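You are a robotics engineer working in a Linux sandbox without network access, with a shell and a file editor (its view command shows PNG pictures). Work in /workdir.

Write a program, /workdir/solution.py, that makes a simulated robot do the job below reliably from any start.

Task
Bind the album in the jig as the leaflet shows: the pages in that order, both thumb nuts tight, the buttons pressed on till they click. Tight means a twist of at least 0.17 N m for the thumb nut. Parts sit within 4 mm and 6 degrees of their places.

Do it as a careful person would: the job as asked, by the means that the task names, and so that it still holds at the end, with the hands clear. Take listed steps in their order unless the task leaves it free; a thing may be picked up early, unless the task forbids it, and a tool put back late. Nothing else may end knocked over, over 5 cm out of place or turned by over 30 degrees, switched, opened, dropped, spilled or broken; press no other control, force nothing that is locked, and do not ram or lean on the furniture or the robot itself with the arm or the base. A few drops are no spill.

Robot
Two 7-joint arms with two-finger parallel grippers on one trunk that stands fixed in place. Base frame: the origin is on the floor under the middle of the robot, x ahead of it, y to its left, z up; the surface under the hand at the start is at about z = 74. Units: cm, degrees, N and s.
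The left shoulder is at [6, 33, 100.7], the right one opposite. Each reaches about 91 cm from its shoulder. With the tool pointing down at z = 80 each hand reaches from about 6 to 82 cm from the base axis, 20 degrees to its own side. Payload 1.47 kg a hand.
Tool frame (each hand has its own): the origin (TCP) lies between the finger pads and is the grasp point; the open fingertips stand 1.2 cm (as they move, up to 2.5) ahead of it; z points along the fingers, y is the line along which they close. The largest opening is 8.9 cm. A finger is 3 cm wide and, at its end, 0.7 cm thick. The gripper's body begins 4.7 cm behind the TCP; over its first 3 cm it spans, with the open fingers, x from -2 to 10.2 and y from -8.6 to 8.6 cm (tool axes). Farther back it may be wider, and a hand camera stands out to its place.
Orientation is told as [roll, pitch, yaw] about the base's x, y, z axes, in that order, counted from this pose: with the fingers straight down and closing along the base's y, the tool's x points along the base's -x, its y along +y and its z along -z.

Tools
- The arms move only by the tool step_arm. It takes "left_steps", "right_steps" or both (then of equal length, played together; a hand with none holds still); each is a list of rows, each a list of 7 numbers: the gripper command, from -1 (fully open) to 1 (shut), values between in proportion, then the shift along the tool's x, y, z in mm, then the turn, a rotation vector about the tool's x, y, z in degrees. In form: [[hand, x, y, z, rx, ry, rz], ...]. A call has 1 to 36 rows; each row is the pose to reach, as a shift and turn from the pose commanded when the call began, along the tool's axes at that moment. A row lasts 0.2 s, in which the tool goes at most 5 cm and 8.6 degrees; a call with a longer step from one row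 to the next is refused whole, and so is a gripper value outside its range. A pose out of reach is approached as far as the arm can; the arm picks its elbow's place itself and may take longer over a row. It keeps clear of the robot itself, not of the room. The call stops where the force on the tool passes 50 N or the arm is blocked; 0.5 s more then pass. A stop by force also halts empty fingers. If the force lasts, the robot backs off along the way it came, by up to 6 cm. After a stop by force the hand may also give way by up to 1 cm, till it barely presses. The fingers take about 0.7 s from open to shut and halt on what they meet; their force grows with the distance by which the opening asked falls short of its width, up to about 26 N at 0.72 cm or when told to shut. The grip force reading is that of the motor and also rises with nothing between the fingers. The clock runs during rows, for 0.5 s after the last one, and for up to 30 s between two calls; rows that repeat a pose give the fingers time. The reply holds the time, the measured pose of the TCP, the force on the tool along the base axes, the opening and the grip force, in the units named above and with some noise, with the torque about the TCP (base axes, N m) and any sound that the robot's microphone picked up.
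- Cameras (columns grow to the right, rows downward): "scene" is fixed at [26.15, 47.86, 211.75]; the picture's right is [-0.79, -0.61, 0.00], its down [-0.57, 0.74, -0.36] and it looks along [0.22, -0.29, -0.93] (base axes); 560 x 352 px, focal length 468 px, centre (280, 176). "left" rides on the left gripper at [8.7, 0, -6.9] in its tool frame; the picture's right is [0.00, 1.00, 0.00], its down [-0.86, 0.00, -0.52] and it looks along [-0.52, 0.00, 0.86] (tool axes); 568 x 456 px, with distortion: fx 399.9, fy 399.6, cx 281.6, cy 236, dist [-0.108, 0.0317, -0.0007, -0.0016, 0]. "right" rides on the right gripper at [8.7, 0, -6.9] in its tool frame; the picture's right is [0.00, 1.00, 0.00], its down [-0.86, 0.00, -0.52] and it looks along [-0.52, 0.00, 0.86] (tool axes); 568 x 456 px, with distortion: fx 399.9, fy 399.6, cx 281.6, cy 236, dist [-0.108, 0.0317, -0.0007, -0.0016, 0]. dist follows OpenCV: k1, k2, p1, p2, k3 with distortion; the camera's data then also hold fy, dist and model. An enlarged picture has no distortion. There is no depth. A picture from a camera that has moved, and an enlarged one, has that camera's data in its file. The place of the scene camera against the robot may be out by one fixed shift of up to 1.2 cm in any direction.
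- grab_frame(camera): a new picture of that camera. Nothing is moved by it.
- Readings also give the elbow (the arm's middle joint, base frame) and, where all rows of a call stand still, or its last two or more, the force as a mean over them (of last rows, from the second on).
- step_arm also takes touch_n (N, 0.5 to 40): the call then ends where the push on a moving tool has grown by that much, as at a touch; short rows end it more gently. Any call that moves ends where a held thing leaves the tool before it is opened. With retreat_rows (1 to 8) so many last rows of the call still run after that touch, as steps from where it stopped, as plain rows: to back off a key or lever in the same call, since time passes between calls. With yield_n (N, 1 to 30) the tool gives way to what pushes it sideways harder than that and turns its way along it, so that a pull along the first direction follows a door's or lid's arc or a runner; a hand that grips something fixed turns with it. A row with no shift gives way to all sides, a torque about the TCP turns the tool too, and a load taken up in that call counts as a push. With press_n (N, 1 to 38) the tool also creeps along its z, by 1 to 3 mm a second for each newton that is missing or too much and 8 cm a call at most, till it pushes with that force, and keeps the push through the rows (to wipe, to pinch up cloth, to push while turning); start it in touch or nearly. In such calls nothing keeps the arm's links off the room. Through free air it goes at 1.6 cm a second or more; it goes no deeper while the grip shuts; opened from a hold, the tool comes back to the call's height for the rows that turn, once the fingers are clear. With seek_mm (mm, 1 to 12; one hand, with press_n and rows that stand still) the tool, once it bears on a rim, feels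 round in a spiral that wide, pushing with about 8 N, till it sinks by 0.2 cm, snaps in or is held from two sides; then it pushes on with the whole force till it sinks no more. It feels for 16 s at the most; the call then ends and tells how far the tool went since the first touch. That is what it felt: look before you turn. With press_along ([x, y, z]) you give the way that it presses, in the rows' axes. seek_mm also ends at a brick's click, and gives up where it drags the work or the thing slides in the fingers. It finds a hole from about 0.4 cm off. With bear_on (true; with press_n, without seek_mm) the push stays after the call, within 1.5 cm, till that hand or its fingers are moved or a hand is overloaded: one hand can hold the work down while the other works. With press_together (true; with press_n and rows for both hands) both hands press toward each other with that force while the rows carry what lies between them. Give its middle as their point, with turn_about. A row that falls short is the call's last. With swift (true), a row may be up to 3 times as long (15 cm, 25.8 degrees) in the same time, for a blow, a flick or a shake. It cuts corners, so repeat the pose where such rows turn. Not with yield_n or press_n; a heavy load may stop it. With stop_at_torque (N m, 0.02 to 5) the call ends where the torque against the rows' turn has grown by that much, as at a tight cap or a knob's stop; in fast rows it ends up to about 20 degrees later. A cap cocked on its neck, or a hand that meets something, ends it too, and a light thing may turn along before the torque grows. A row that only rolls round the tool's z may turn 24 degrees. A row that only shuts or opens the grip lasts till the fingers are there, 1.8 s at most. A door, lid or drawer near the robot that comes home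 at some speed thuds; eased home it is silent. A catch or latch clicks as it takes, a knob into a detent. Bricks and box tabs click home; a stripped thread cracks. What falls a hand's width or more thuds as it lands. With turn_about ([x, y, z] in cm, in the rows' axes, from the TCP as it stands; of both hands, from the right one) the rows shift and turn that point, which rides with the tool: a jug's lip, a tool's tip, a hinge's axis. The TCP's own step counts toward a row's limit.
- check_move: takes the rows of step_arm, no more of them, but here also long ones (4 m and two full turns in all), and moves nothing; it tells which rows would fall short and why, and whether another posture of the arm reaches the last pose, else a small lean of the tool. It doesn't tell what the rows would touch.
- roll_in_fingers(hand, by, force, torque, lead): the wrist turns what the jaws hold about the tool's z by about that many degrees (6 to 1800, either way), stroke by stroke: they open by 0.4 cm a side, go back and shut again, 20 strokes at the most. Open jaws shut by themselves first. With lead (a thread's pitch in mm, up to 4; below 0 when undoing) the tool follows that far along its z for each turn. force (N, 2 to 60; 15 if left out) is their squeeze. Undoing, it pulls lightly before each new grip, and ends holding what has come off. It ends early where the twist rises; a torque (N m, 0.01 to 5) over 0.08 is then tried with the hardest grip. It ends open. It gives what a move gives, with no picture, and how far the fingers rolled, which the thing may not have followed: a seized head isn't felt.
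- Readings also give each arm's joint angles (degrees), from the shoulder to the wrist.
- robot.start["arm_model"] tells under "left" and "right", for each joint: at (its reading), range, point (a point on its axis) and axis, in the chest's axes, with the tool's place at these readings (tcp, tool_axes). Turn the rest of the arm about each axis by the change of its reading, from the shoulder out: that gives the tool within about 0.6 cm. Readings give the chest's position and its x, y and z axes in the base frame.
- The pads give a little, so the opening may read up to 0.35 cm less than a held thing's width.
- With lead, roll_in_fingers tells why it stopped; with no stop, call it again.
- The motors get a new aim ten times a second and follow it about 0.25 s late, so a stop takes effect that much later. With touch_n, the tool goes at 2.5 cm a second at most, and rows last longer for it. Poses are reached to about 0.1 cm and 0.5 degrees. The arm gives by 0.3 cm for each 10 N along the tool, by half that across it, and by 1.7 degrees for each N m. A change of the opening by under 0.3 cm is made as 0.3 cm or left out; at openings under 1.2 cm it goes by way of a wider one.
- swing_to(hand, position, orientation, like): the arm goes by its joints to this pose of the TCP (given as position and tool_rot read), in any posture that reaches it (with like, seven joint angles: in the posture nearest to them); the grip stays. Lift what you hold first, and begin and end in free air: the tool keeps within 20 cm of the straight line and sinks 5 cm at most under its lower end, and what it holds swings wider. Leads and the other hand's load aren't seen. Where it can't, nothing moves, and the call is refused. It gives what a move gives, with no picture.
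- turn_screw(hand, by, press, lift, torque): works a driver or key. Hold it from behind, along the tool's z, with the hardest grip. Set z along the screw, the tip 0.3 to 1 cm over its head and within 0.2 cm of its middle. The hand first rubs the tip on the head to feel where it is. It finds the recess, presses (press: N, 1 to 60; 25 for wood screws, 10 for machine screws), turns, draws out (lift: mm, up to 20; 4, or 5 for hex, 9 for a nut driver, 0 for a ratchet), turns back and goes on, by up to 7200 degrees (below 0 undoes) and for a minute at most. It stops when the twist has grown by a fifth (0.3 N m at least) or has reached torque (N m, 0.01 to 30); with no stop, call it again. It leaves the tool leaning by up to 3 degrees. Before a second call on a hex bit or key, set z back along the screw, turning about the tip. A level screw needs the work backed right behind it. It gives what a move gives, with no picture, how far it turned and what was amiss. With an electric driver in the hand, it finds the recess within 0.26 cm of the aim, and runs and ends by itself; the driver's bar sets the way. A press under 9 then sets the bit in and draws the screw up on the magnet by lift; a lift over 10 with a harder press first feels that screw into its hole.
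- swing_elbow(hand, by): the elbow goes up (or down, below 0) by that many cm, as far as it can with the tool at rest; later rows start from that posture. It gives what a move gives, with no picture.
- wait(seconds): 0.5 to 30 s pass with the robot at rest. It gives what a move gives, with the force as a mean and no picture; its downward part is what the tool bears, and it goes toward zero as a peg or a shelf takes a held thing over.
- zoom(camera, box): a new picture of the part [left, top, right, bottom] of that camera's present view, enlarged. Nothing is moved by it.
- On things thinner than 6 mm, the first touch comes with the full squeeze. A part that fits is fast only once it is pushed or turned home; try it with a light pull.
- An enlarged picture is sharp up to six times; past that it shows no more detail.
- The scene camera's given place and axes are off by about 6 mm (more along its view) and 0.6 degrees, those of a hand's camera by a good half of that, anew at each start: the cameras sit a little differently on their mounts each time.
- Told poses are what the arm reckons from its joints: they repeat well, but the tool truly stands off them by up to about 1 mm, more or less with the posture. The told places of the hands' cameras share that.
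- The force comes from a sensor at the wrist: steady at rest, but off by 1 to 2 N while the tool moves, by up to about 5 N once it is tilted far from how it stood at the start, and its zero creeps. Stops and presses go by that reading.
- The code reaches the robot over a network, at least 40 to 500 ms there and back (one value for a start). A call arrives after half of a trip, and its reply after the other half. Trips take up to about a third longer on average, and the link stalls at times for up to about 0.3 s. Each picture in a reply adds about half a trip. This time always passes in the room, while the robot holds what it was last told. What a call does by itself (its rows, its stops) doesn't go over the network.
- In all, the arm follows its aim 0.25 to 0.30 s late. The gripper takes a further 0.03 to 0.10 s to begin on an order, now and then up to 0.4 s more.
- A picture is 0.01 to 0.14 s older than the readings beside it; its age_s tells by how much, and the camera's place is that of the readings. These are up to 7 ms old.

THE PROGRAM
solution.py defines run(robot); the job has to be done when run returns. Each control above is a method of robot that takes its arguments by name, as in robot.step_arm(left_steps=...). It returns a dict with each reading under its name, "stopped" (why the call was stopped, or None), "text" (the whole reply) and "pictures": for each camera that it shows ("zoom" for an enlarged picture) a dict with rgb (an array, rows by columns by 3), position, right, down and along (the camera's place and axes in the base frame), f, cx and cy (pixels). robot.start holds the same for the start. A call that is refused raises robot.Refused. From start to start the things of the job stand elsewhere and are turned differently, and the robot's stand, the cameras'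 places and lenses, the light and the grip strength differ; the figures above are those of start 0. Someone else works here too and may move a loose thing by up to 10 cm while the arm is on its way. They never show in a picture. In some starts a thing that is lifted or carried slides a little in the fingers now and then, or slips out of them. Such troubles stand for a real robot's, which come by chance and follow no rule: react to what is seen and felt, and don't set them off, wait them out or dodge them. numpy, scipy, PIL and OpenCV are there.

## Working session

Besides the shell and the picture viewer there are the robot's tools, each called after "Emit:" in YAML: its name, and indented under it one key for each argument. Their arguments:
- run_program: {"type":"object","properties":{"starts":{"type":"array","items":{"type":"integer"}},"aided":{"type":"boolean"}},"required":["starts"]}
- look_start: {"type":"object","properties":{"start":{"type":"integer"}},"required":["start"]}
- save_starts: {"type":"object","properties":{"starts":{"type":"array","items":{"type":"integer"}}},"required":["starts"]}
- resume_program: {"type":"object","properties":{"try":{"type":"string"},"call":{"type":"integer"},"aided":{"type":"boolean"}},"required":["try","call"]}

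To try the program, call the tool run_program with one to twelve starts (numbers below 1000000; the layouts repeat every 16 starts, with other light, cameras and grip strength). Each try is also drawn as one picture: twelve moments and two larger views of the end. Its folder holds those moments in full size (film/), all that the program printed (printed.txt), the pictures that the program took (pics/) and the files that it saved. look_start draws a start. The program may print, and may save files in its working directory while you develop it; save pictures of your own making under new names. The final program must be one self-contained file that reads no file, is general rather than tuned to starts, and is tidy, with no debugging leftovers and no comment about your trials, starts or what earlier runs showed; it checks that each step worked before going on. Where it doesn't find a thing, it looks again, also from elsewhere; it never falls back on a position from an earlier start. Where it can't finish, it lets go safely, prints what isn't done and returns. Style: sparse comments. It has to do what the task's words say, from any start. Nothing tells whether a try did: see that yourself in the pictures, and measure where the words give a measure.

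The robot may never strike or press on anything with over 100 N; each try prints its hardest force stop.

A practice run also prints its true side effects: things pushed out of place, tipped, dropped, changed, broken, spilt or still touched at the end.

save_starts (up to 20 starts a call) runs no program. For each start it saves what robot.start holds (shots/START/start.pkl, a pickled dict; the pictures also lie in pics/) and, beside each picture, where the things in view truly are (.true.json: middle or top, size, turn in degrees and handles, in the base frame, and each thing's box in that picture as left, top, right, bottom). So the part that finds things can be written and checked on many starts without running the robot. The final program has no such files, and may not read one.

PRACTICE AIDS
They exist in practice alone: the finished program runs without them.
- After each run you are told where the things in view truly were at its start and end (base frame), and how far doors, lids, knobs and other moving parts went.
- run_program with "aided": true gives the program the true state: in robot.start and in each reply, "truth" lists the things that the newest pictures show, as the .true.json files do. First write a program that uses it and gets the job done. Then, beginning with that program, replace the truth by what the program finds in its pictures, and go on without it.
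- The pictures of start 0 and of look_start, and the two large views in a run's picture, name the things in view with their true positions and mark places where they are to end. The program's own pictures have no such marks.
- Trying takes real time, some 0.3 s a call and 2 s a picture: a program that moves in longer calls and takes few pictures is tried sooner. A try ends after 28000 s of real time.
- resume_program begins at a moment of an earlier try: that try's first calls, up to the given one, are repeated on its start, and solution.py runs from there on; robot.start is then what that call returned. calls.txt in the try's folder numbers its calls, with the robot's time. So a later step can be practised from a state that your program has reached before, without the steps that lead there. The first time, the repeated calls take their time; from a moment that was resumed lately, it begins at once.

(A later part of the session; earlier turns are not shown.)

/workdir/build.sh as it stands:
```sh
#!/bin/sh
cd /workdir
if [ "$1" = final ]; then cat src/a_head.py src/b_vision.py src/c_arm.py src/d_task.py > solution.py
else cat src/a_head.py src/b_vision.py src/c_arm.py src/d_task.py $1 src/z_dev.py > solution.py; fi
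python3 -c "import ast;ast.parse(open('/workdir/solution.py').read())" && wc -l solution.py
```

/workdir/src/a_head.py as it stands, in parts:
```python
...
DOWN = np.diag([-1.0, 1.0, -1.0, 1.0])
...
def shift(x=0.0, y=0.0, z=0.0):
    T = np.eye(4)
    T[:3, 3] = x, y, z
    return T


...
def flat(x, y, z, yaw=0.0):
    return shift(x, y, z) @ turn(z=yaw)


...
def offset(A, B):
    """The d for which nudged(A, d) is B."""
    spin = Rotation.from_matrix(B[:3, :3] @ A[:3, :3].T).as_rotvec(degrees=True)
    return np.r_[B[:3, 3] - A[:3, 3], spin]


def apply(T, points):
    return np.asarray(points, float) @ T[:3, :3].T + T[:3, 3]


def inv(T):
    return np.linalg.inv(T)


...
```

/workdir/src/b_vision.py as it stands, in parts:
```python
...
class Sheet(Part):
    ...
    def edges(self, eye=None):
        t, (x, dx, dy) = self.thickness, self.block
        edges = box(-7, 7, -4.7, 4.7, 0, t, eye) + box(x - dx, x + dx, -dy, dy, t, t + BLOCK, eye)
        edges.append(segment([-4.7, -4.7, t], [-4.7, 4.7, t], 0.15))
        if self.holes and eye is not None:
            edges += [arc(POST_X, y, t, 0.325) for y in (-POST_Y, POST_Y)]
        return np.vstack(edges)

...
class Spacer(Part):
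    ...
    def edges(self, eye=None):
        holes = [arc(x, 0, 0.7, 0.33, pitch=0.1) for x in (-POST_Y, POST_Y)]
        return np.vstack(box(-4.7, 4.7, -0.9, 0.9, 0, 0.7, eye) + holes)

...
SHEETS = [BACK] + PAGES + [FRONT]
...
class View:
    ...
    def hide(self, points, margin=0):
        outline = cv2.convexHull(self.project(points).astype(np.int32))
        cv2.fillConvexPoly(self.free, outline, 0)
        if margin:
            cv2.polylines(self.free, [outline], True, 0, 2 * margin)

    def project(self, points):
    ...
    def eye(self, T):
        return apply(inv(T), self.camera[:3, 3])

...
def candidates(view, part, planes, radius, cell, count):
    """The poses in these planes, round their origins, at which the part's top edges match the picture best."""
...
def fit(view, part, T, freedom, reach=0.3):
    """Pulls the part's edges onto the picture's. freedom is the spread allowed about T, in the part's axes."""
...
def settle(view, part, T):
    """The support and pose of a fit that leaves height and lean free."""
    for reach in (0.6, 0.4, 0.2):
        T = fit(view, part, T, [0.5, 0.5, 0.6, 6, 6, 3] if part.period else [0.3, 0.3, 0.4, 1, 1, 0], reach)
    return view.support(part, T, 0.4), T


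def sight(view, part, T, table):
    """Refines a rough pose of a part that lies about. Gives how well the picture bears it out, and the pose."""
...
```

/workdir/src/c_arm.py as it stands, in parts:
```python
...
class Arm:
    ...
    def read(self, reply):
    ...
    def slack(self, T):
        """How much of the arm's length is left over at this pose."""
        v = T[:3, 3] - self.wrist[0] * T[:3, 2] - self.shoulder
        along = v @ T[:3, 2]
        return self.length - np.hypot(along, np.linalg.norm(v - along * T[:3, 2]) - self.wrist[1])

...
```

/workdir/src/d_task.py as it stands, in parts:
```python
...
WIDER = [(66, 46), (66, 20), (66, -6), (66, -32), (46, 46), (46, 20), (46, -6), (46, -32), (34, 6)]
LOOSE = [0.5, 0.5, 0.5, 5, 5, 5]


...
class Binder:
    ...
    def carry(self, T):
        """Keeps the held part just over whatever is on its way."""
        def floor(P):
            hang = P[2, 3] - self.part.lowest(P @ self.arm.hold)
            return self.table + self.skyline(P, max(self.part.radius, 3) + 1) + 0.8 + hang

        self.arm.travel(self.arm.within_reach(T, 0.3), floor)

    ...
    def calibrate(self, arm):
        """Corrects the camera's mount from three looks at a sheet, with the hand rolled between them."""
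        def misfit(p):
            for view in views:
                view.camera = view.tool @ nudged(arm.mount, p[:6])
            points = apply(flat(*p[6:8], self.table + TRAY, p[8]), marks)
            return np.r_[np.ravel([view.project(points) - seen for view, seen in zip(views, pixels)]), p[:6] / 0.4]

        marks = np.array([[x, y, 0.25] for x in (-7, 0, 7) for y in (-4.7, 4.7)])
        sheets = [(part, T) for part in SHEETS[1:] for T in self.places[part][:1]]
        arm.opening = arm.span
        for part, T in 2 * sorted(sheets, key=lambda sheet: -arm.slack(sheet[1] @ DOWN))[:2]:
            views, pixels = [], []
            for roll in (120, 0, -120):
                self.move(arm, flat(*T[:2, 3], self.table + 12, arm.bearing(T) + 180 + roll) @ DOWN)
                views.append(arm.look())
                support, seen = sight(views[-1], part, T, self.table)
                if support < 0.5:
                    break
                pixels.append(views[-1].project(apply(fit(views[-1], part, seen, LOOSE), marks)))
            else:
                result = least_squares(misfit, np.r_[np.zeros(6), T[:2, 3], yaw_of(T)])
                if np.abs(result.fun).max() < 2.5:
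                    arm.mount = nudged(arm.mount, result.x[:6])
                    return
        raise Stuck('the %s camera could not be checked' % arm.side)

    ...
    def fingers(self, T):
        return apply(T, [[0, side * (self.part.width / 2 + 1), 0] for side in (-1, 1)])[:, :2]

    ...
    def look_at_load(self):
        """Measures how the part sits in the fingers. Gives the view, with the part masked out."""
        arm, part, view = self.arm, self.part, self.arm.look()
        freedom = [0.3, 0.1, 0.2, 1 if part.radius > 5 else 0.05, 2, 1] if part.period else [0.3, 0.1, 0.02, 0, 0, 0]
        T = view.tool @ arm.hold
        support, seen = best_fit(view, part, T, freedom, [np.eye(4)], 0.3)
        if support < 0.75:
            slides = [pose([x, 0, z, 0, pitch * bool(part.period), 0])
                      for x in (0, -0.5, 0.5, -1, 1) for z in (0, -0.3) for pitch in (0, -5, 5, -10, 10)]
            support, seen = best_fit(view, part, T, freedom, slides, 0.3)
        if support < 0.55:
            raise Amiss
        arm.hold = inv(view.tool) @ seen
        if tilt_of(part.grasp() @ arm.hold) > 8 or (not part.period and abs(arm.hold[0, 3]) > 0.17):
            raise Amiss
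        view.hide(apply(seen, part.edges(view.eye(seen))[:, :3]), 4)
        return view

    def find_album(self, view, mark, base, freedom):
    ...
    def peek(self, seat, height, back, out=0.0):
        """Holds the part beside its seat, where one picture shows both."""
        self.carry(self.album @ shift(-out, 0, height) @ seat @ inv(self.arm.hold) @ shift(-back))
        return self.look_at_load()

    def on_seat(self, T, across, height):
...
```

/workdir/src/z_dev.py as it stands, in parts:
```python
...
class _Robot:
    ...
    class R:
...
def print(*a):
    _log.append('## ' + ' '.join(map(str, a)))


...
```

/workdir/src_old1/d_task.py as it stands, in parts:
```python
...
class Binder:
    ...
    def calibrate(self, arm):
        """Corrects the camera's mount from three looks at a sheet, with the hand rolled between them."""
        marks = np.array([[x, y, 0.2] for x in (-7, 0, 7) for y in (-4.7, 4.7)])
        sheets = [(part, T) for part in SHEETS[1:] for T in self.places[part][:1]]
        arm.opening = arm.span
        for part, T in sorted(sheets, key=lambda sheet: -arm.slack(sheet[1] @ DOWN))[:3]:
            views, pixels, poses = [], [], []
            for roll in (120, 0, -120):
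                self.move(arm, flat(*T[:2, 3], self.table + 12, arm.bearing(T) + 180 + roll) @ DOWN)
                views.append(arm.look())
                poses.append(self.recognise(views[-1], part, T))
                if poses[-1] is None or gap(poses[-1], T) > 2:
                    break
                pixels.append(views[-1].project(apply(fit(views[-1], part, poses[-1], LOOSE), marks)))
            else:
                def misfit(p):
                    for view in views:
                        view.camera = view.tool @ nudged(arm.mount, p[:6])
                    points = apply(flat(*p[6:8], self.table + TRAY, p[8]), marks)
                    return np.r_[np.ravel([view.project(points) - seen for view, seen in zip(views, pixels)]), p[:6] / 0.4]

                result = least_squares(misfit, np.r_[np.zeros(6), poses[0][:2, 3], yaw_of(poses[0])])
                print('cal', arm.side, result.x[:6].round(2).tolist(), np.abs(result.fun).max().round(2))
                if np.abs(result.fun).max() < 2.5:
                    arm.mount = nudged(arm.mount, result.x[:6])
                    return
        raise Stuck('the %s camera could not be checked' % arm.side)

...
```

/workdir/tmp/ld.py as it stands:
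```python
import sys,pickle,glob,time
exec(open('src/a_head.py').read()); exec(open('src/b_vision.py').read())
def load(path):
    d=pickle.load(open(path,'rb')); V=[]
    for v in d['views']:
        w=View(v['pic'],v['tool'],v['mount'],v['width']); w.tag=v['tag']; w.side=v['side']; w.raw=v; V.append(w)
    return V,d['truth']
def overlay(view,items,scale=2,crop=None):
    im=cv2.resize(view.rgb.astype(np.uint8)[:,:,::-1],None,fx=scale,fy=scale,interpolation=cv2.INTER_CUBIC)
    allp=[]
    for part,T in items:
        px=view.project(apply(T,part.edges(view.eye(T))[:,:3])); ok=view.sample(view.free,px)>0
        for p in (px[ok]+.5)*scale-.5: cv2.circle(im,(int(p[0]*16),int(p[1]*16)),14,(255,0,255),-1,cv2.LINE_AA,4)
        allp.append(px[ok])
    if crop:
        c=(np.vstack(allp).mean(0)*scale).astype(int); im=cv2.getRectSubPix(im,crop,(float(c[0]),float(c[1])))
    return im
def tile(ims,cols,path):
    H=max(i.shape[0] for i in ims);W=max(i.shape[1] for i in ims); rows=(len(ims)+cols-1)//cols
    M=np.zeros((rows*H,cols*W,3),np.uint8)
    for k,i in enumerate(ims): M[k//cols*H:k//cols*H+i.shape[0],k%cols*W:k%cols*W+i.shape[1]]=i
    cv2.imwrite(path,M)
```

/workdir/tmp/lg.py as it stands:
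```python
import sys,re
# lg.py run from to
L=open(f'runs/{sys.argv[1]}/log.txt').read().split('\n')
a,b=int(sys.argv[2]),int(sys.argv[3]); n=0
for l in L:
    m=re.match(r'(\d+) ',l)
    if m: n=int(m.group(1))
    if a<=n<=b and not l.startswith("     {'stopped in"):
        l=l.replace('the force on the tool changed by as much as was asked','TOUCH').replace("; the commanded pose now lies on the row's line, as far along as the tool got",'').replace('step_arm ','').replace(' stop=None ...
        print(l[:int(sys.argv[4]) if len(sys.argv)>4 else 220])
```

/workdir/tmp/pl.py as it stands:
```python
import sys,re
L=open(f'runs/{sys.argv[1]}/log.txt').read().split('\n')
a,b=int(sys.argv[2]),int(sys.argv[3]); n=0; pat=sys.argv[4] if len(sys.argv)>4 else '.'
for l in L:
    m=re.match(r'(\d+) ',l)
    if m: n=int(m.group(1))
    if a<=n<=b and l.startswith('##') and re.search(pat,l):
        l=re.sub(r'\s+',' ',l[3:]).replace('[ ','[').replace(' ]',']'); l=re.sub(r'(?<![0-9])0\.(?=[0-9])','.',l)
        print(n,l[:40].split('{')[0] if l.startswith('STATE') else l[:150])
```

View /workdir/tmp/b.png

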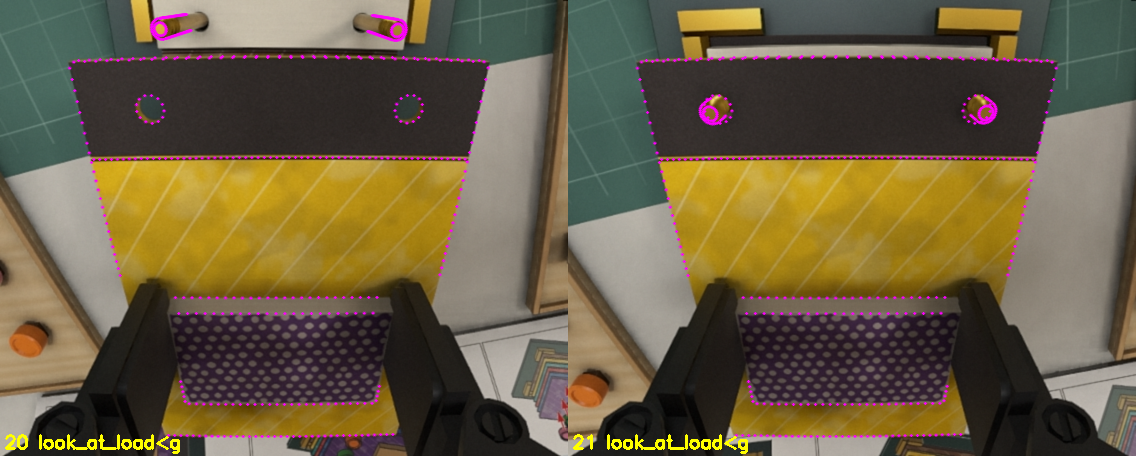

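View /workdir/tmp/c.png

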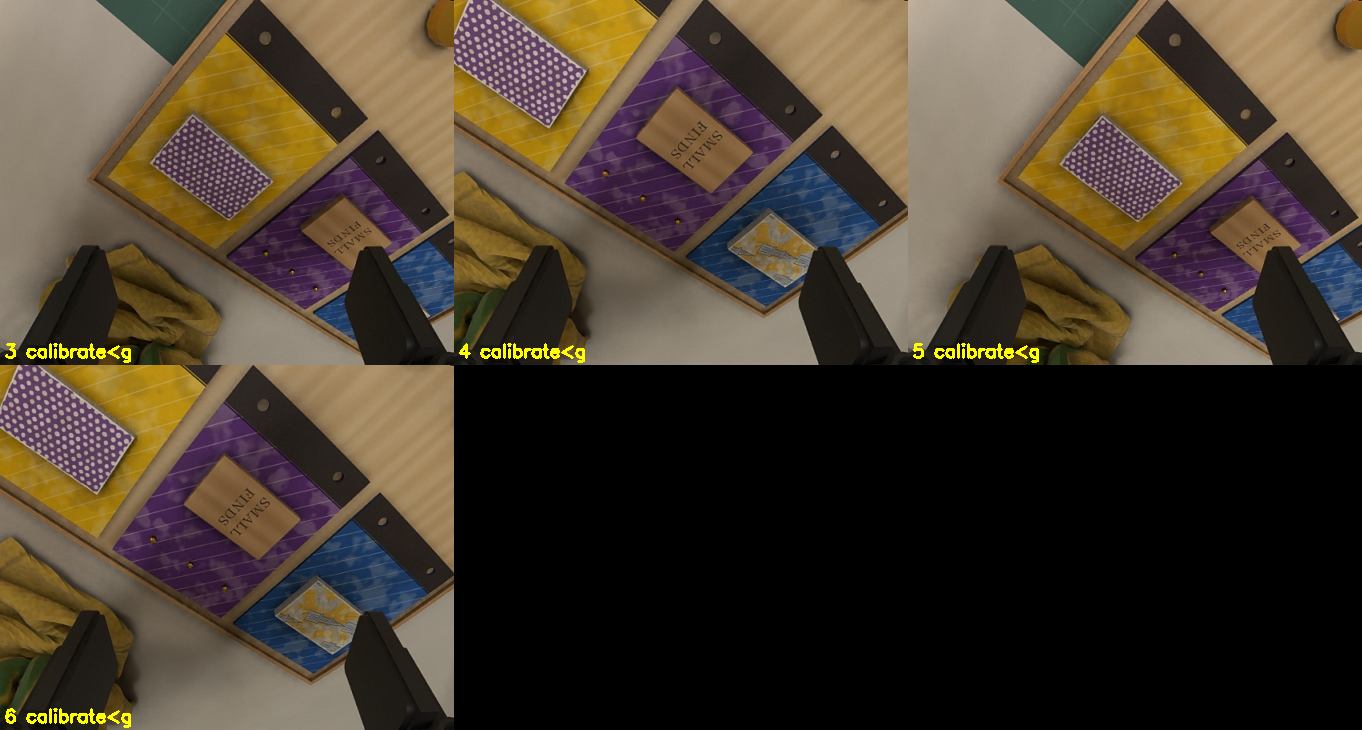

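```bash
cd /workdir && cat > tmp/t8.py <<'E'
exec(open('tmp/ld.py').read())
P={p.name.split()[0]:p for p in SHEETS}
for run,idx in (('017_start24',[(3,'yellow'),(4,'purple')]),('017_start19',[(3,'yellow'),(4,'yellow'),(5,'yellow'),(6,'teal'),(7,'x')])):
    V,truth=load(f'runs/{run}/data.pkl')
    for i,n in idx:
        v=V[i]
        t=min((t for t in truth if 'page' in t['name'] or 'cover' in t['name']),key=lambda t:np.hypot(*(np.array(t['centre'][:2])-v.tool[:2,3]))); part=P[t['name'].split()[0]]
        T=flat(*v.tool[:2,3],74.6,t['yaw'])
        q,S=sight(v,part,T,74.0); q2,S2=settle(v,part,T)
        t0=time.time(); R=candidates(v,part,[T],3,part.cell,1); q3,S3=settle(v,part,R[0])
        print(run,i,part.name,round(q,2),offset(T,S).round(2),'| settle',round(q2,2),offset(T,S2).round(2),'| cand',offset(T,R[0]).round(2)[[0,1,5]],round(q3,2),offset(T,S3).round(2),round(time.time()-t0,1))
E
python3 tmp/t8.py
```

```text
017_start24 3 yellow page 0.47 [-0.13  0.06 -0.    0.    0.    0.1 ] | settle 0.39 [-0.09 -0.19 -0.18  0.87 -0.05  0.27] | cand [-0.2  0.8  0. ] 0.94 [-0.09  0.71 -0.19  0.62 -0.14  0.2 ] 1.3
017_start24 4 purple front cover 0.43 [-0.02  0.14 -0.    0.   -0.    0.03] | settle 0.4 [ 0.03 -0.11 -0.22  1.08 -0.71  0.25] | cand [0.  0.8 0. ] 0.93 [ 0.02  0.75 -0.18  0.58 -0.45  0.15] 0.5
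017_start19 3 yellow page 0.94 [-0.09  0.1  -0.6  -0.   -0.    0.04] | settle 0.94 [-0.13  0.13 -0.47 -0.19 -0.16  0.01] | cand [-0.2  0.2  0. ] 0.94 [-0.13  0.13 -0.47 -0.19 -0.16  0.01] 0.7
017_start19 4 yellow page 0.95 [-0.03 -0.06 -0.6  -0.    0.    0.01] | settle 0.84 [-0.04 -0.04 -0.28 -0.7   5.67  0.22] | cand [0.2 0.  0. ] 0.95 [ 0.02 -0.06 -0.43 -0.14  0.23  0.05] 0.3
017_start19 5 yellow page 0.94 [-0.19 -0.06 -0.6   0.   -0.   -0.02] | settle 0.93 [-0.21 -0.12 -0.43 -0.14 -0.2  -0.06] | cand [-0.2 -0.4  0. ] 0.93 [-0.21 -0.12 -0.43 -0.14 -0.2  -0.07] 0.3
017_start19 6 teal page 0.36 [ 0.1   0.25 -0.    0.    0.    0.04] | settle 0.38 [0.1  0.19 0.12 0.69 2.71 0.19] | cand [0.2 1.2 0. ] 0.95 [ 0.13  1.16 -0.12  0.26 -0.05  0.13] 0.4
017_start19 7 red page 0.36 [-0.1  -0.33 -0.   -0.    0.    0.09] | settle 0.29 [-0.06 -0.28  0.18 -6.88 -4.51  0.19] | cand [-0.2  1.2  0. ] 0.95 [-0.08  1.17 -0.14  0.05 -0.01  0.12] 0.3
```

```bash
cd /workdir && python3 - <<'E'
p='src/d_task.py'; s=open(p).read()
def rep(a,b):
    global s
    assert s.count(a)==1,(s.count(a),a); s=s.replace(a,b)
rep("LOOSE = [0.5, 0.5, 0.5, 5, 5, 5]\n","")
rep("""                support, seen = sight(views[-1], part, T, self.table)
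                if support < 0.5:
                    break
                pixels.append(views[-1].project(apply(fit(views[-1], part, seen, LOOSE), marks)))
""","""                rough = candidates(views[-1], part, [T], 4, part.cell, 1) or [T]
                support, seen = settle(views[-1], part, rough[0])
                if support < 0.7:
                    break
                pixels.append(views[-1].project(apply(seen, marks)))
""")
rep("key=lambda sheet: -arm.slack(sheet[1] @ DOWN))[:2]:","key=lambda sheet: -arm.slack(sheet[1] @ DOWN))[:3]:")
rep('''"""Measures how the part sits in the fingers. Gives the view, with the part masked out."""''','''"""Measures how the part sits in the fingers. Gives the view."""''')
rep("""        view.hide(apply(seen, part.edges(view.eye(seen))[:, :3]), 4)
        return view
""","""        return view
""")
rep('''        """Holds the part beside its seat, where one picture shows both."""
        self.carry(self.album @ shift(-out, 0, height) @ seat @ inv(self.arm.hold) @ shift(-back))
        return self.look_at_load()
''','''        """Holds the part beside its seat, where one picture shows both. Gives it with the part masked out."""
        self.carry(self.album @ shift(-out, 0, height) @ seat @ inv(self.arm.hold) @ shift(-back))
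        view = self.look_at_load()
        T = view.tool @ self.arm.hold
        view.hide(apply(T, self.part.edges(view.eye(T))[:, :3]), 4)
        return view
''')
open(p,'w').write(s)
E
python3 tmp/pl.py 017_start20 205 235; python3 tmp/lg.py 017_start20 216 220;  python3 tmp/lg.py 017_start20 279 284; grep -h "leant\|lean" runs/017_*/printed.txt runs/017_*/log.txt | head; ls runs/017_start20
```

```text
205 < put_down <38.01 8.43 73.98 y179.9 t.0>
209 < recognise (v49,jig,<59.02 8.50 73.98 y-89.9 t.0>,.88)
209 < find_jig <59.02 8.50 74.78 y-89.9 t.0>
212 < recognise (v50,yellow,<38.04 8.47 73.98 y180.0 t.0>,.92)
214 < recognise (v51,yellow,<38.03 8.44 73.98 y180.0 t.0>,.92)
215 < sink (-.04,to,.00,[-.01, .04, -.1, .2, .32],[.4, .2, .0])
216 < take (l,True,6.61,[-.02, .0, .03, -.0, .2, -.32])
218 !! Slipped in play:604 (fit_part) hold=<.42 .00 2.39 y.3 t.2>
220 < search (yellow,<55.14 7.29 82.20 y-107.0 t.1>,<53.58 6.78 75.57 y-115.2 t11.6>)
225 < recognise (v53,yellow,<53.57 6.83 75.71 y-115.3 t12.4>,.90)
227 < recognise (v54,yellow,<53.58 6.84 75.69 y-115.3 t12.4>,.92)
228 < sink (.03,to,.00,[.03, .08, .18, .03, -.22],[-.6, .2, .8])
229 < take (r,True,6.61,[.1, .0, -.05, .08, -.1, .25])
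232  fit v55 yellow q=.92 d=[-.01, .0, -.01, .23, .08, .12]
232 < look_at_load [.09, .0, -.06, .3, -.02, .38]
232  fit v55 posts q=.87 d=[-.07, .03, .04, .0, .0, -.22]
232 < find_album [.03, .07, .04, .0, -.0, -.22]
234 < sink (4.45,to,4.40,[.01, .05, -.02, .1, .26],[-.5, .2, .4])
235  fit v56 yellow q=.89 d=[.01, -.0, -.01, -.06, -.04, -.07]
235 < look_at_load [.09, -.0, -.06, .25, -.07, .31]
235  fit v56 posts q=.00 d=[.0, .0, .0, .0, .0, .0]
235 !! Amiss in find_album:1004 (find_album) hold=<.31 -.00 2.48 y-.3 t.3>
235 > put_down yellow
216 t=394 l {} n=1 [37.62,8.48,76.37] [0.0,-0.2,-179.7] w=6.61 F=[0.2,0.2,0.3] M=[-0.01,0.05,0.0] J=[34,11,4,144,-1,26,39]
## < take (l,True,6.61,[-0.02,0.0,0.03,-0.0,0.2,-0.32])
217 t=395 l {} n=2 [37.65,8.48,77.81] [0.1,-0.2,-179.7] w=6.61 F=[0.2,0.1,-0.2] M=[-0.01,0.03,0.0] J=[34,8,4,143,-1,28,39]
218 t=398 l {} n=14 [55.02,6.89,84.59] [-0.1,-0.1,-106.7] w=5.66 F=[0.4,-0.2,0.0] M=[0.02,0.05,0.0] J=[38,24,-11,106,6,50,97] stop=row 11 (left hand): the held thing left the tool; the commanded pose is now the measured 
## !! Slipped  in play:604 (fit_part) hold=<0.42 0.00 2.39 y0.3 t0.2>
219 t=401 l {} n=13 [58.62,7.02,98.03] [0.0,14.2,-179.9] w=8.89 F=[0.5,-0.1,0.2] M=[0.0,0.07,0.01] J=[31,13,-3,102,-8,52,32]
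220 grab_frame {'camera': 'left'} view=52
## < search (yellow,<55.14 7.29 82.20 y-107.0 t0.1>,<53.58 6.78 75.57 y-115.2 t11.6>)
279 grab_frame {'camera': 'left'} view=66
##   fit v66 yellow q=0.91 d=[0.02,-0.0,-0.01,0.04,-0.02,-0.02]
## < look_at_load [0.05,0.02,0.0,-0.25,0.22,-0.1]
##   fit v66 posts q=0.00 d=[0.0,0.0,0.0,0.0,0.0,0.0]
## !! Amiss  in find_album:1004 (find_album) hold=<0.35 0.02 2.41 y0.1 t0.3>
## !! Stuck the yellow page could not be fitted in install:1125 (install) hold=<0.35 0.02 2.41 y0.1 t0.3>
## Stopped: the yellow page could not be fitted. Not fitted: yellow page,spacer strip,teal page,spacer strip,red page,spacer strip,blue page,spacer strip,purple front cover,thumb nut,thumb nut,orange button,green button,
## > put_down yellow
280 t=505 l {} n=14 [37.54,8.53,78.95] [0.1,0.3,179.8] w=5.66 F=[0.2,0.0,0.0] M=[0.01,0.02,0.03] J=[35,6,3,144,-1,30,38] stop=row 14 (left hand): the held thing left the tool; the commanded pose is now the measured one
## !! Slipped  in play:604 (put_down) hold=<0.35 0.02 2.41 y0.1 t0.3>
281 t=507 l {} n=6 [37.49,8.56,90.02] [0.2,0.3,179.9] w=5.66 F=[0.4,-0.1,0.5] M=[0.02,0.07,0.01] J=[35,-9,3,138,1,50,37]
282 t=510 swing_to l {'hand': 'left','position': [38.0,42.0,95.98005952414697],'orientation': [0.0,0.0,180.0],'like': [-15.681910774711929,0.0,0.0,110.0,0.0,70.0,-15.681910774711923]} n=0 [38.05,41.98,95.97] [-0.2,0.0,18
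     TEXT time_s: 509.9
283 t=512 l {} n=3 [37.91,41.97,95.96] [0.2,-0.2,180.0] w=5.66 F=[0.2,0.0,0.4] M=[0.0,0.03,0.01] J=[-5,-27,-10,143,-5,64,-12]

calls.txt
data.pkl
film
film.png
log.txt
pics
printed.txt
solution.py
```

```bash
cd /workdir && ./build.sh && python3 -c "import solution"
```

```text
1281 solution.py
```

Emit:
run_program:
  starts: [19,20,22,24,27,31]
  aided: true

```text
start 19: the program ran to its end; ended at 1039 s after 401 calls; force stops 0; side effects: none; picture: runs/018_start19/film.png
truly, at the start (base frame, cm): binding jig middle [65.1, 8.3, 74.7], turned 84.0 degrees; brown back cover middle [61.0, 42.2, 77.8], turned -90.0 degrees; spacer strip middle [49.4, 27.8, 75.5], turned 0.0 degrees; yellow album page middle [50.4, -22.8, 75.1], turned -90.0 degrees; spacer strip middle [55.2, 27.8, 75.5], turned 0.0 degrees; teal album page middle [50.4, 42.2, 75.1], turned -90.0 degrees; spacer strip middle [61.0, 27.8, 75.5], turned 0.0 degrees; red album page middle [71.6, 42.2, 75.1], turned -90.0 degrees; spacer strip middle [66.8, 27.8, 75.5], turned 0.0 degrees; blue album page middle [71.6, -22.8, 75.1], turned -90.0 degrees; spacer strip middle [72.6, 27.8, 75.5], turned 0.0 degrees; purple front cover middle [61.0, -22.8, 75.1], turned -90.0 degrees; thumb nut middle [52.2, -6.1, 75.2], turned -139.0 degrees; thumb nut middle [57.3, -8.9, 75.2], turned 28.0 degrees; pink snap button middle [67.0, -8.5, 75.6], turned 90.0 degrees; green snap button middle [62.0, -8.5, 75.6], turned 90.0 degrees
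truly, at the end (base frame, cm): binding jig middle [65.1, 8.3, 74.7], turned 84.0 degrees; brown back cover middle [65.2, 8.2, 78.0], turned 84.0 degrees; spacer strip middle [64.6, 2.3, 79.3], turned 84.0 degrees; yellow album page middle [65.2, 8.2, 76.3], turned 84.0 degrees; spacer strip middle [64.6, 2.4, 78.4], turned 84.0 degrees; teal album page middle [65.2, 8.2, 77.3], turned 84.0 degrees; spacer strip middle [64.6, 2.3, 77.4], turned 84.0 degrees; red album page middle [65.2, 8.2, 78.2], turned 84.0 degrees; spacer strip middle [64.6, 2.3, 75.5], turned 84.0 degrees; blue album page middle [65.2, 8.2, 79.2], turned 84.0 degrees; spacer strip middle [64.6, 2.3, 76.5], turned 84.0 degrees; purple front cover middle [65.2, 8.2, 80.2], turned 84.0 degrees; thumb nut middle [61.6, 2.6, 80.7], turned 155.0 degrees; thumb nut middle [67.6, 2.1, 80.7], turned -30.0 degrees; pink snap button middle [62.7, 13.0, 80.5], turned 33.0 degrees; green snap button middle [65.6, 12.6, 80.5], turned 112.0 degrees
calls 401 real 2359 s | sim 1039.1 8blue:fit_part@199 10purple:fit_part@251 13orange:fit_part@323 13orange:play@324 15pink:fit_part@375

start 20: the program ran to its end; ended at 1040 s after 421 calls; force stops 0; side effects: none; picture: runs/018_start20/film.png
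truly, at the start (base frame, cm): binding jig middle [59.0, 8.5, 74.7], turned -90.0 degrees; brown back cover middle [61.0, 42.2, 77.8], turned -90.0 degrees; spacer strip middle [49.4, 27.8, 75.5], turned 0.0 degrees; yellow album page middle [50.4, -22.8, 75.1], turned -90.0 degrees; spacer strip middle [55.2, 27.8, 75.5], turned 0.0 degrees; teal album page middle [50.4, 42.2, 75.1], turned -90.0 degrees; spacer strip middle [61.0, 27.8, 75.5], turned 0.0 degrees; red album page middle [71.6, 42.2, 75.1], turned -90.0 degrees; spacer strip middle [66.8, 27.8, 75.5], turned 0.0 degrees; blue album page middle [71.6, -22.8, 75.1], turned -90.0 degrees; spacer strip middle [72.6, 27.8, 75.5], turned 0.0 degrees; purple front cover middle [61.0, -22.8, 75.1], turned -90.0 degrees; thumb nut middle [52.1, -9.4, 75.2], turned 135.0 degrees; thumb nut middle [57.6, -4.0, 74.9], turned -180.0 degrees; pink snap button middle [67.0, -8.5, 75.6], turned 90.0 degrees; green snap button middle [62.0, -8.5, 75.6], turned 90.0 degrees
truly, at the end (base frame, cm): binding jig middle [59.0, 8.5, 74.7], turned -90.0 degrees; brown back cover middle [59.1, 8.6, 78.0], turned -90.0 degrees; yellow album page middle [59.1, 8.6, 76.3], turned -90.0 degrees; teal album page middle [59.0, 8.6, 77.3], turned -90.0 degrees; red album page middle [59.1, 8.7, 78.2], turned -90.0 degrees; blue album page middle [59.2, 8.6, 79.2], turned -90.0 degrees; purple front cover middle [59.1, 8.7, 80.2], turned -90.0 degrees; thumb nut middle [56.1, 14.5, 80.7], turned 94.0 degrees; thumb nut middle [62.1, 14.5, 80.7], turned -160.0 degrees; pink snap button middle [62.1, 4.2, 80.5], turned 13.0 degrees; green snap button middle [59.1, 4.2, 80.5], turned 60.0 degrees; orange snap button middle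 [56.1, 4.2, 80.5], turned 75.0 degrees; yellow t-shirt middle [57.3, -44.0, 77.2], its own corners (two of the hem, then the upper outer ends) [[49.4, -44.5, 74.1], [56.6, -43.7, 74.1], [62.3, -53.9, 74.1], [51.8, -36.4, 74.1]], the middle of its top edge [65.7, -46.3, 74.5], 21% lying open; spacer tray middle [61.0, 36.0, 74.6], turned -90.0 degrees; orange napkin middle [59.4, 65.0, 76.6], its own corners [[57.0, 71.9, 75.8], [44.6, 60.6, 74.0], [69.3, 60.0, 79.3], [68.2, 67.8, 74.0]], 29% lying open; album tray middle [61.0, -18.0, 74.6], turned -90.0 degrees
calls 421 real 2342 s | sim 1039.5 12thumb:approach@293 12thumb:fit_part@310 15pink:fit_part@389

start 22: the program ran to its end; ended at 1040 s after 417 calls; force stops 0; side effects: none; picture: runs/018_start22/film.png
truly, at the start (base frame, cm): binding jig middle [64.6, 9.0, 74.7], turned 167.0 degrees; brown back cover middle [61.0, 42.2, 77.8], turned -90.0 degrees; spacer strip middle [49.4, 27.8, 75.5], turned 0.0 degrees; yellow album page middle [50.4, -22.8, 75.1], turned -90.0 degrees; spacer strip middle [55.2, 27.8, 75.5], turned 0.0 degrees; teal album page middle [50.4, 42.2, 75.1], turned -90.0 degrees; spacer strip middle [61.0, 27.8, 75.5], turned 0.0 degrees; red album page middle [71.6, 42.2, 75.1], turned -90.0 degrees; spacer strip middle [66.8, 27.8, 75.5], turned 0.0 degrees; blue album page middle [71.6, -22.8, 75.1], turned -90.0 degrees; spacer strip middle [72.6, 27.8, 75.5], turned 0.0 degrees; purple front cover middle [61.0, -22.8, 75.1], turned -90.0 degrees; thumb nut middle [55.1, -12.8, 75.2], turned 167.0 degrees; thumb nut middle [50.1, -4.0, 74.9], turned -155.0 degrees; pink snap button middle [67.0, -8.5, 75.6], turned 90.0 degrees; green snap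 button middle [62.0, -8.5, 75.6], turned 90.0 degrees
truly, at the end (base frame, cm): binding jig middle [64.6, 9.0, 74.7], turned 167.0 degrees; brown back cover middle [64.7, 9.1, 78.0], turned -13.0 degrees; spacer strip middle [59.0, 10.4, 79.3], turned -13.0 degrees; yellow album page middle [64.8, 9.1, 76.3], turned -13.0 degrees; spacer strip middle [59.0, 10.4, 78.4], turned -13.0 degrees; teal album page middle [64.7, 9.0, 77.3], turned -13.0 degrees; spacer strip middle [59.0, 10.4, 77.4], turned -13.0 degrees; red album page middle [64.8, 9.1, 78.2], turned -13.0 degrees; blue album page middle [64.7, 9.1, 79.2], turned -13.0 degrees; purple front cover middle [64.7, 9.1, 80.2], turned -13.0 degrees; thumb nut middle [58.3, 7.5, 80.7], turned 141.0 degrees; thumb nut middle [59.6, 13.3, 80.7], turned -137.0 degrees; pink snap button middle [69.8, 11.0, 80.5], turned 1.0 degrees; green snap button middle [69.1, 8.1, 80.5], turned 17.0 degrees; orange snap button middle [68.4, 5.2, 80.5], turned 2.0 degrees; yellow t-shirt middle [57.3, -44.0, 77.2], its own corners (two of the hem, then the upper outer ends) [[49.4, -44.5, 74.1], [56.6, -43.7, 74.1], [62.3, -53.9, 74.1], [51.8, -36.4, 74.1]], the middle of its top edge [65.7, -46.3, 74.5], 21% lying open
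calls 417 real 2402 s | sim 1040.1 8blue:fit_part@194 10purple:fit_part@253 12thumb:fit_part@307 13orange:fit_part@340 15pink:fit_part@391

start 24: the program did not end by itself; ended at 25 s after 13 calls; force stops 0; side effects: none; picture: runs/018_start24/film.png
truly, at the start (base frame, cm): binding jig middle [52.3, 7.1, 74.7], turned 150.0 degrees; brown back cover middle [61.0, 42.2, 77.8], turned -90.0 degrees; spacer strip middle [49.4, 27.8, 75.5], turned 0.0 degrees; yellow album page middle [50.4, -22.8, 75.1], turned -90.0 degrees; spacer strip middle [55.2, 27.8, 75.5], turned 0.0 degrees; teal album page middle [50.4, 42.2, 75.1], turned -90.0 degrees; spacer strip middle [61.0, 27.8, 75.5], turned 0.0 degrees; red album page middle [71.6, 42.2, 75.1], turned -90.0 degrees; spacer strip middle [66.8, 27.8, 75.5], turned 0.0 degrees; blue album page middle [71.6, -22.8, 75.1], turned -90.0 degrees; spacer strip middle [72.6, 27.8, 75.5], turned 0.0 degrees; purple front cover middle [61.0, -22.8, 75.1], turned -90.0 degrees; thumb nut middle [49.5, -8.5, 75.2], turned 90.0 degrees; thumb nut middle [53.8, -9.5, 75.2], turned 84.0 degrees; pink snap button middle [67.0, -8.5, 75.6], turned 90.0 degrees; green snap button middle [62.0, -8.5, 75.6], turned 90.0 degrees
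truly, at the end (base frame, cm): binding jig middle [52.3, 7.1, 74.7], turned 150.0 degrees; brown back cover middle [61.0, 42.2, 77.8], turned -90.0 degrees; spacer strip middle [49.4, 27.8, 75.5], turned 0.0 degrees; yellow album page middle [50.4, -22.8, 75.1], turned -90.0 degrees; spacer strip middle [55.2, 27.8, 75.5], turned 0.0 degrees; teal album page middle [50.4, 42.2, 75.1], turned -90.0 degrees; spacer strip middle [61.0, 27.8, 75.5], turned 0.0 degrees; red album page middle [71.6, 42.2, 75.1], turned -90.0 degrees; spacer strip middle [66.8, 27.8, 75.5], turned 0.0 degrees; blue album page middle [71.6, -22.8, 75.1], turned -90.0 degrees; spacer strip middle [72.6, 27.8, 75.5], turned 0.0 degrees; purple front cover middle [61.0, -22.8, 75.1], turned -90.0 degrees; thumb nut middle [49.5, -8.5, 75.2], turned 90.0 degrees; thumb nut middle [53.8, -9.5, 75.2], turned 84.0 degrees; pink snap button middle [67.0, -8.5, 75.6], turned 90.0 degrees; green snap button middle [62.0, -8.5, 75.6], turned 90.0 degrees

start 27: the program ran to its end; ended at 950 s after 374 calls; force stops 0; side effects: none; picture: runs/018_start27/film.png
truly, at the start (base frame, cm): binding jig middle [51.9, 7.7, 74.7], turned -18.0 degrees; brown back cover middle [61.0, 42.2, 77.8], turned -90.0 degrees; spacer strip middle [49.4, 27.8, 75.5], turned 0.0 degrees; yellow album page middle [50.4, -22.8, 75.1], turned -90.0 degrees; spacer strip middle [55.2, 27.8, 75.5], turned 0.0 degrees; teal album page middle [50.4, 42.2, 75.1], turned -90.0 degrees; spacer strip middle [61.0, 27.8, 75.5], turned 0.0 degrees; red album page middle [71.6, 42.2, 75.1], turned -90.0 degrees; spacer strip middle [66.8, 27.8, 75.5], turned 0.0 degrees; blue album page middle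 [71.6, -22.8, 75.1], turned -90.0 degrees; spacer strip middle [72.6, 27.8, 75.5], turned 0.0 degrees; purple front cover middle [61.0, -22.8, 75.1], turned -90.0 degrees; thumb nut middle [58.2, -10.2, 75.2], turned 69.0 degrees; thumb nut middle [55.2, -4.0, 74.9], turned 12.0 degrees; pink snap button middle [67.0, -8.5, 75.6], turned 90.0 degrees; green snap button middle [62.0, -8.5, 75.6], turned 90.0 degrees
truly, at the end (base frame, cm): binding jig middle [51.9, 7.7, 74.7], turned -18.0 degrees; brown back cover middle [52.0, 7.8, 78.0], turned -18.0 degrees; spacer strip middle [46.4, 9.6, 79.3], turned -18.0 degrees; yellow album page middle [52.0, 7.7, 76.3], turned -18.0 degrees; teal album page middle [52.0, 7.7, 77.3], turned -18.0 degrees; red album page middle [52.0, 7.7, 78.2], turned -18.0 degrees; blue album page middle [52.0, 7.8, 79.2], turned -18.0 degrees; purple front cover middle [52.0, 7.8, 80.2], turned -18.0 degrees; thumb nut middle [45.5, 6.7, 80.7], turned 27.0 degrees; thumb nut middle [47.3, 12.4, 80.7], turned -110.0 degrees; pink snap button middle [57.2, 9.3, 80.5], turned 11.0 degrees; green snap button middle [56.3, 6.4, 80.5], turned 133.0 degrees; orange snap button middle [55.4, 3.6, 80.5], turned 147.0 degrees; yellow t-shirt middle [57.3, -44.0, 77.2], its own corners (two of the hem, then the upper outer ends) [[49.4, -44.5, 74.1], [56.6, -43.7, 74.1], [62.3, -53.9, 74.1], [51.8, -36.4, 74.1]], the middle of its top edge [65.7, -46.3, 74.5], 21% lying open; spacer tray middle [61.0, 36.0, 74.6], turned -90.0 degrees; orange napkin middle [59.4, 65.0, 76.6], its own corners [[57.0, 71.9, 75.8], [44.6, 60.6, 74.0], [69.3, 60.0, 79.3], [68.2, 67.8, 74.0]], 29% lying open
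calls 374 real 2339 s | sim 949.8 12thumb:fit_part@276 15pink:look_at_load@348

start 31: the program ran to its end; ended at 1204 s after 537 calls; force stops 0; side effects: none; picture: runs/018_start31/film.png
truly, at the start (base frame, cm): binding jig middle [54.5, 9.0, 74.7], turned -77.0 degrees; brown back cover middle [61.0, 42.2, 77.8], turned -90.0 degrees; spacer strip middle [49.4, 27.8, 75.5], turned 0.0 degrees; yellow album page middle [49.1, -22.8, 75.1], turned -93.0 degrees; spacer strip middle [55.2, 27.8, 75.5], turned 0.0 degrees; teal album page middle [50.4, 42.2, 75.1], turned -90.0 degrees; spacer strip middle [61.0, 27.8, 75.5], turned 0.0 degrees; red album page middle [71.6, 42.2, 75.1], turned -90.0 degrees; spacer strip middle [66.8, 27.8, 75.5], turned 0.0 degrees; blue album page middle [70.3, -23.7, 75.1], turned -93.0 degrees; spacer strip middle [72.6, 27.8, 75.5], turned 0.0 degrees; purple front cover middle [59.7, -23.3, 75.1], turned -93.0 degrees; thumb nut middle [50.2, -7.9, 75.2], turned 59.0 degrees; thumb nut middle [59.4, -4.4, 74.9], turned 151.0 degrees; pink snap button middle [66.3, -9.2, 75.6], turned 87.0 degrees; green snap button middle [61.3, -9.0, 75.6], turned 87.0 degrees
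truly, at the end (base frame, cm): binding jig middle [54.5, 9.0, 74.7], turned -77.0 degrees; brown back cover middle [54.6, 9.1, 78.0], turned -77.0 degrees; spacer strip middle [53.3, 14.9, 78.4], turned 103.0 degrees; yellow album page middle [54.6, 9.1, 76.4], turned -77.0 degrees; spacer strip middle [53.4, 14.9, 79.3], turned 103.0 degrees; teal album page middle [54.6, 9.1, 77.3], turned -77.0 degrees; spacer strip middle [53.3, 14.9, 77.4], turned 103.0 degrees; red album page middle [54.5, 9.1, 78.2], turned -77.0 degrees; spacer strip middle [53.4, 14.9, 76.5], turned 102.0 degrees; blue album page middle [54.6, 9.2, 79.2], turned -77.0 degrees; spacer strip middle [53.3, 14.9, 75.5], turned 102.0 degrees; purple front cover middle [54.6, 9.2, 80.2], turned -77.0 degrees; thumb nut middle [56.2, 15.5, 80.7], turned 29.0 degrees; thumb nut middle [50.4, 14.2, 80.7], turned -164.0 degrees; pink snap button middle [58.6, 5.5, 80.5], turned 86.0 degrees; green snap button middle [55.6, 4.8, 80.5], turned -4.0 degrees
calls 537 real 2539 s | sim 1203.5 11thumb:take@288 11thumb:take@313 11thumb:take@338 11thumb:fit_part@363 13orange:look_at_load@421 13orange:look_at_load@434 14green:look_at_load@464 14green:look_at_load@477 14green:look_at_load@490
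```

```bash
cd /workdir; ls -la runs/018_start24; cat runs/018_start24/printed.txt; tail -5 runs/018_start24/calls.txt; free -m; nproc; cat /sys/fs/cgroup/memory.max /sys/fs/cgroup/memory.events 2>/dev/null; cat runs/018_start19/printed.txt | head -20
```

```text
total 1240
drwxr-xr-x  4 agent agent    4096 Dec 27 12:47 .
drwxr-xr-x 36 agent agent    4096 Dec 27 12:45 ..
-rw-r--r--  1 agent agent     241 Jan  1  1970 calls.txt
drwxr-xr-x  2 agent agent    4096 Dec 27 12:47 film
-rw-r--r--  1 agent agent 1184969 Jan  1  1970 film.png
drwxr-xr-x  2 agent agent    4096 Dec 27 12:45 pics
-rw-r--r--  1 agent agent       0 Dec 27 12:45 printed.txt
-rw-r--r--  1 agent agent   59773 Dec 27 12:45 solution.py
9 17.8 s swing_to
10 19.2 s step_arm
11 22.0 s swing_to
12 24.3 s step_arm
13 24.6 s grab_frame
               total        used        free      shared  buff/cache   available
Mem:            3984         321        3484          13         401        3663
Swap:              0           0           0
2
calls 401 real 2359 s | sim 1039.1 8blue:fit_part@199 10purple:fit_part@251 13orange:fit_part@323 13orange:play@324 15pink:fit_part@375
```

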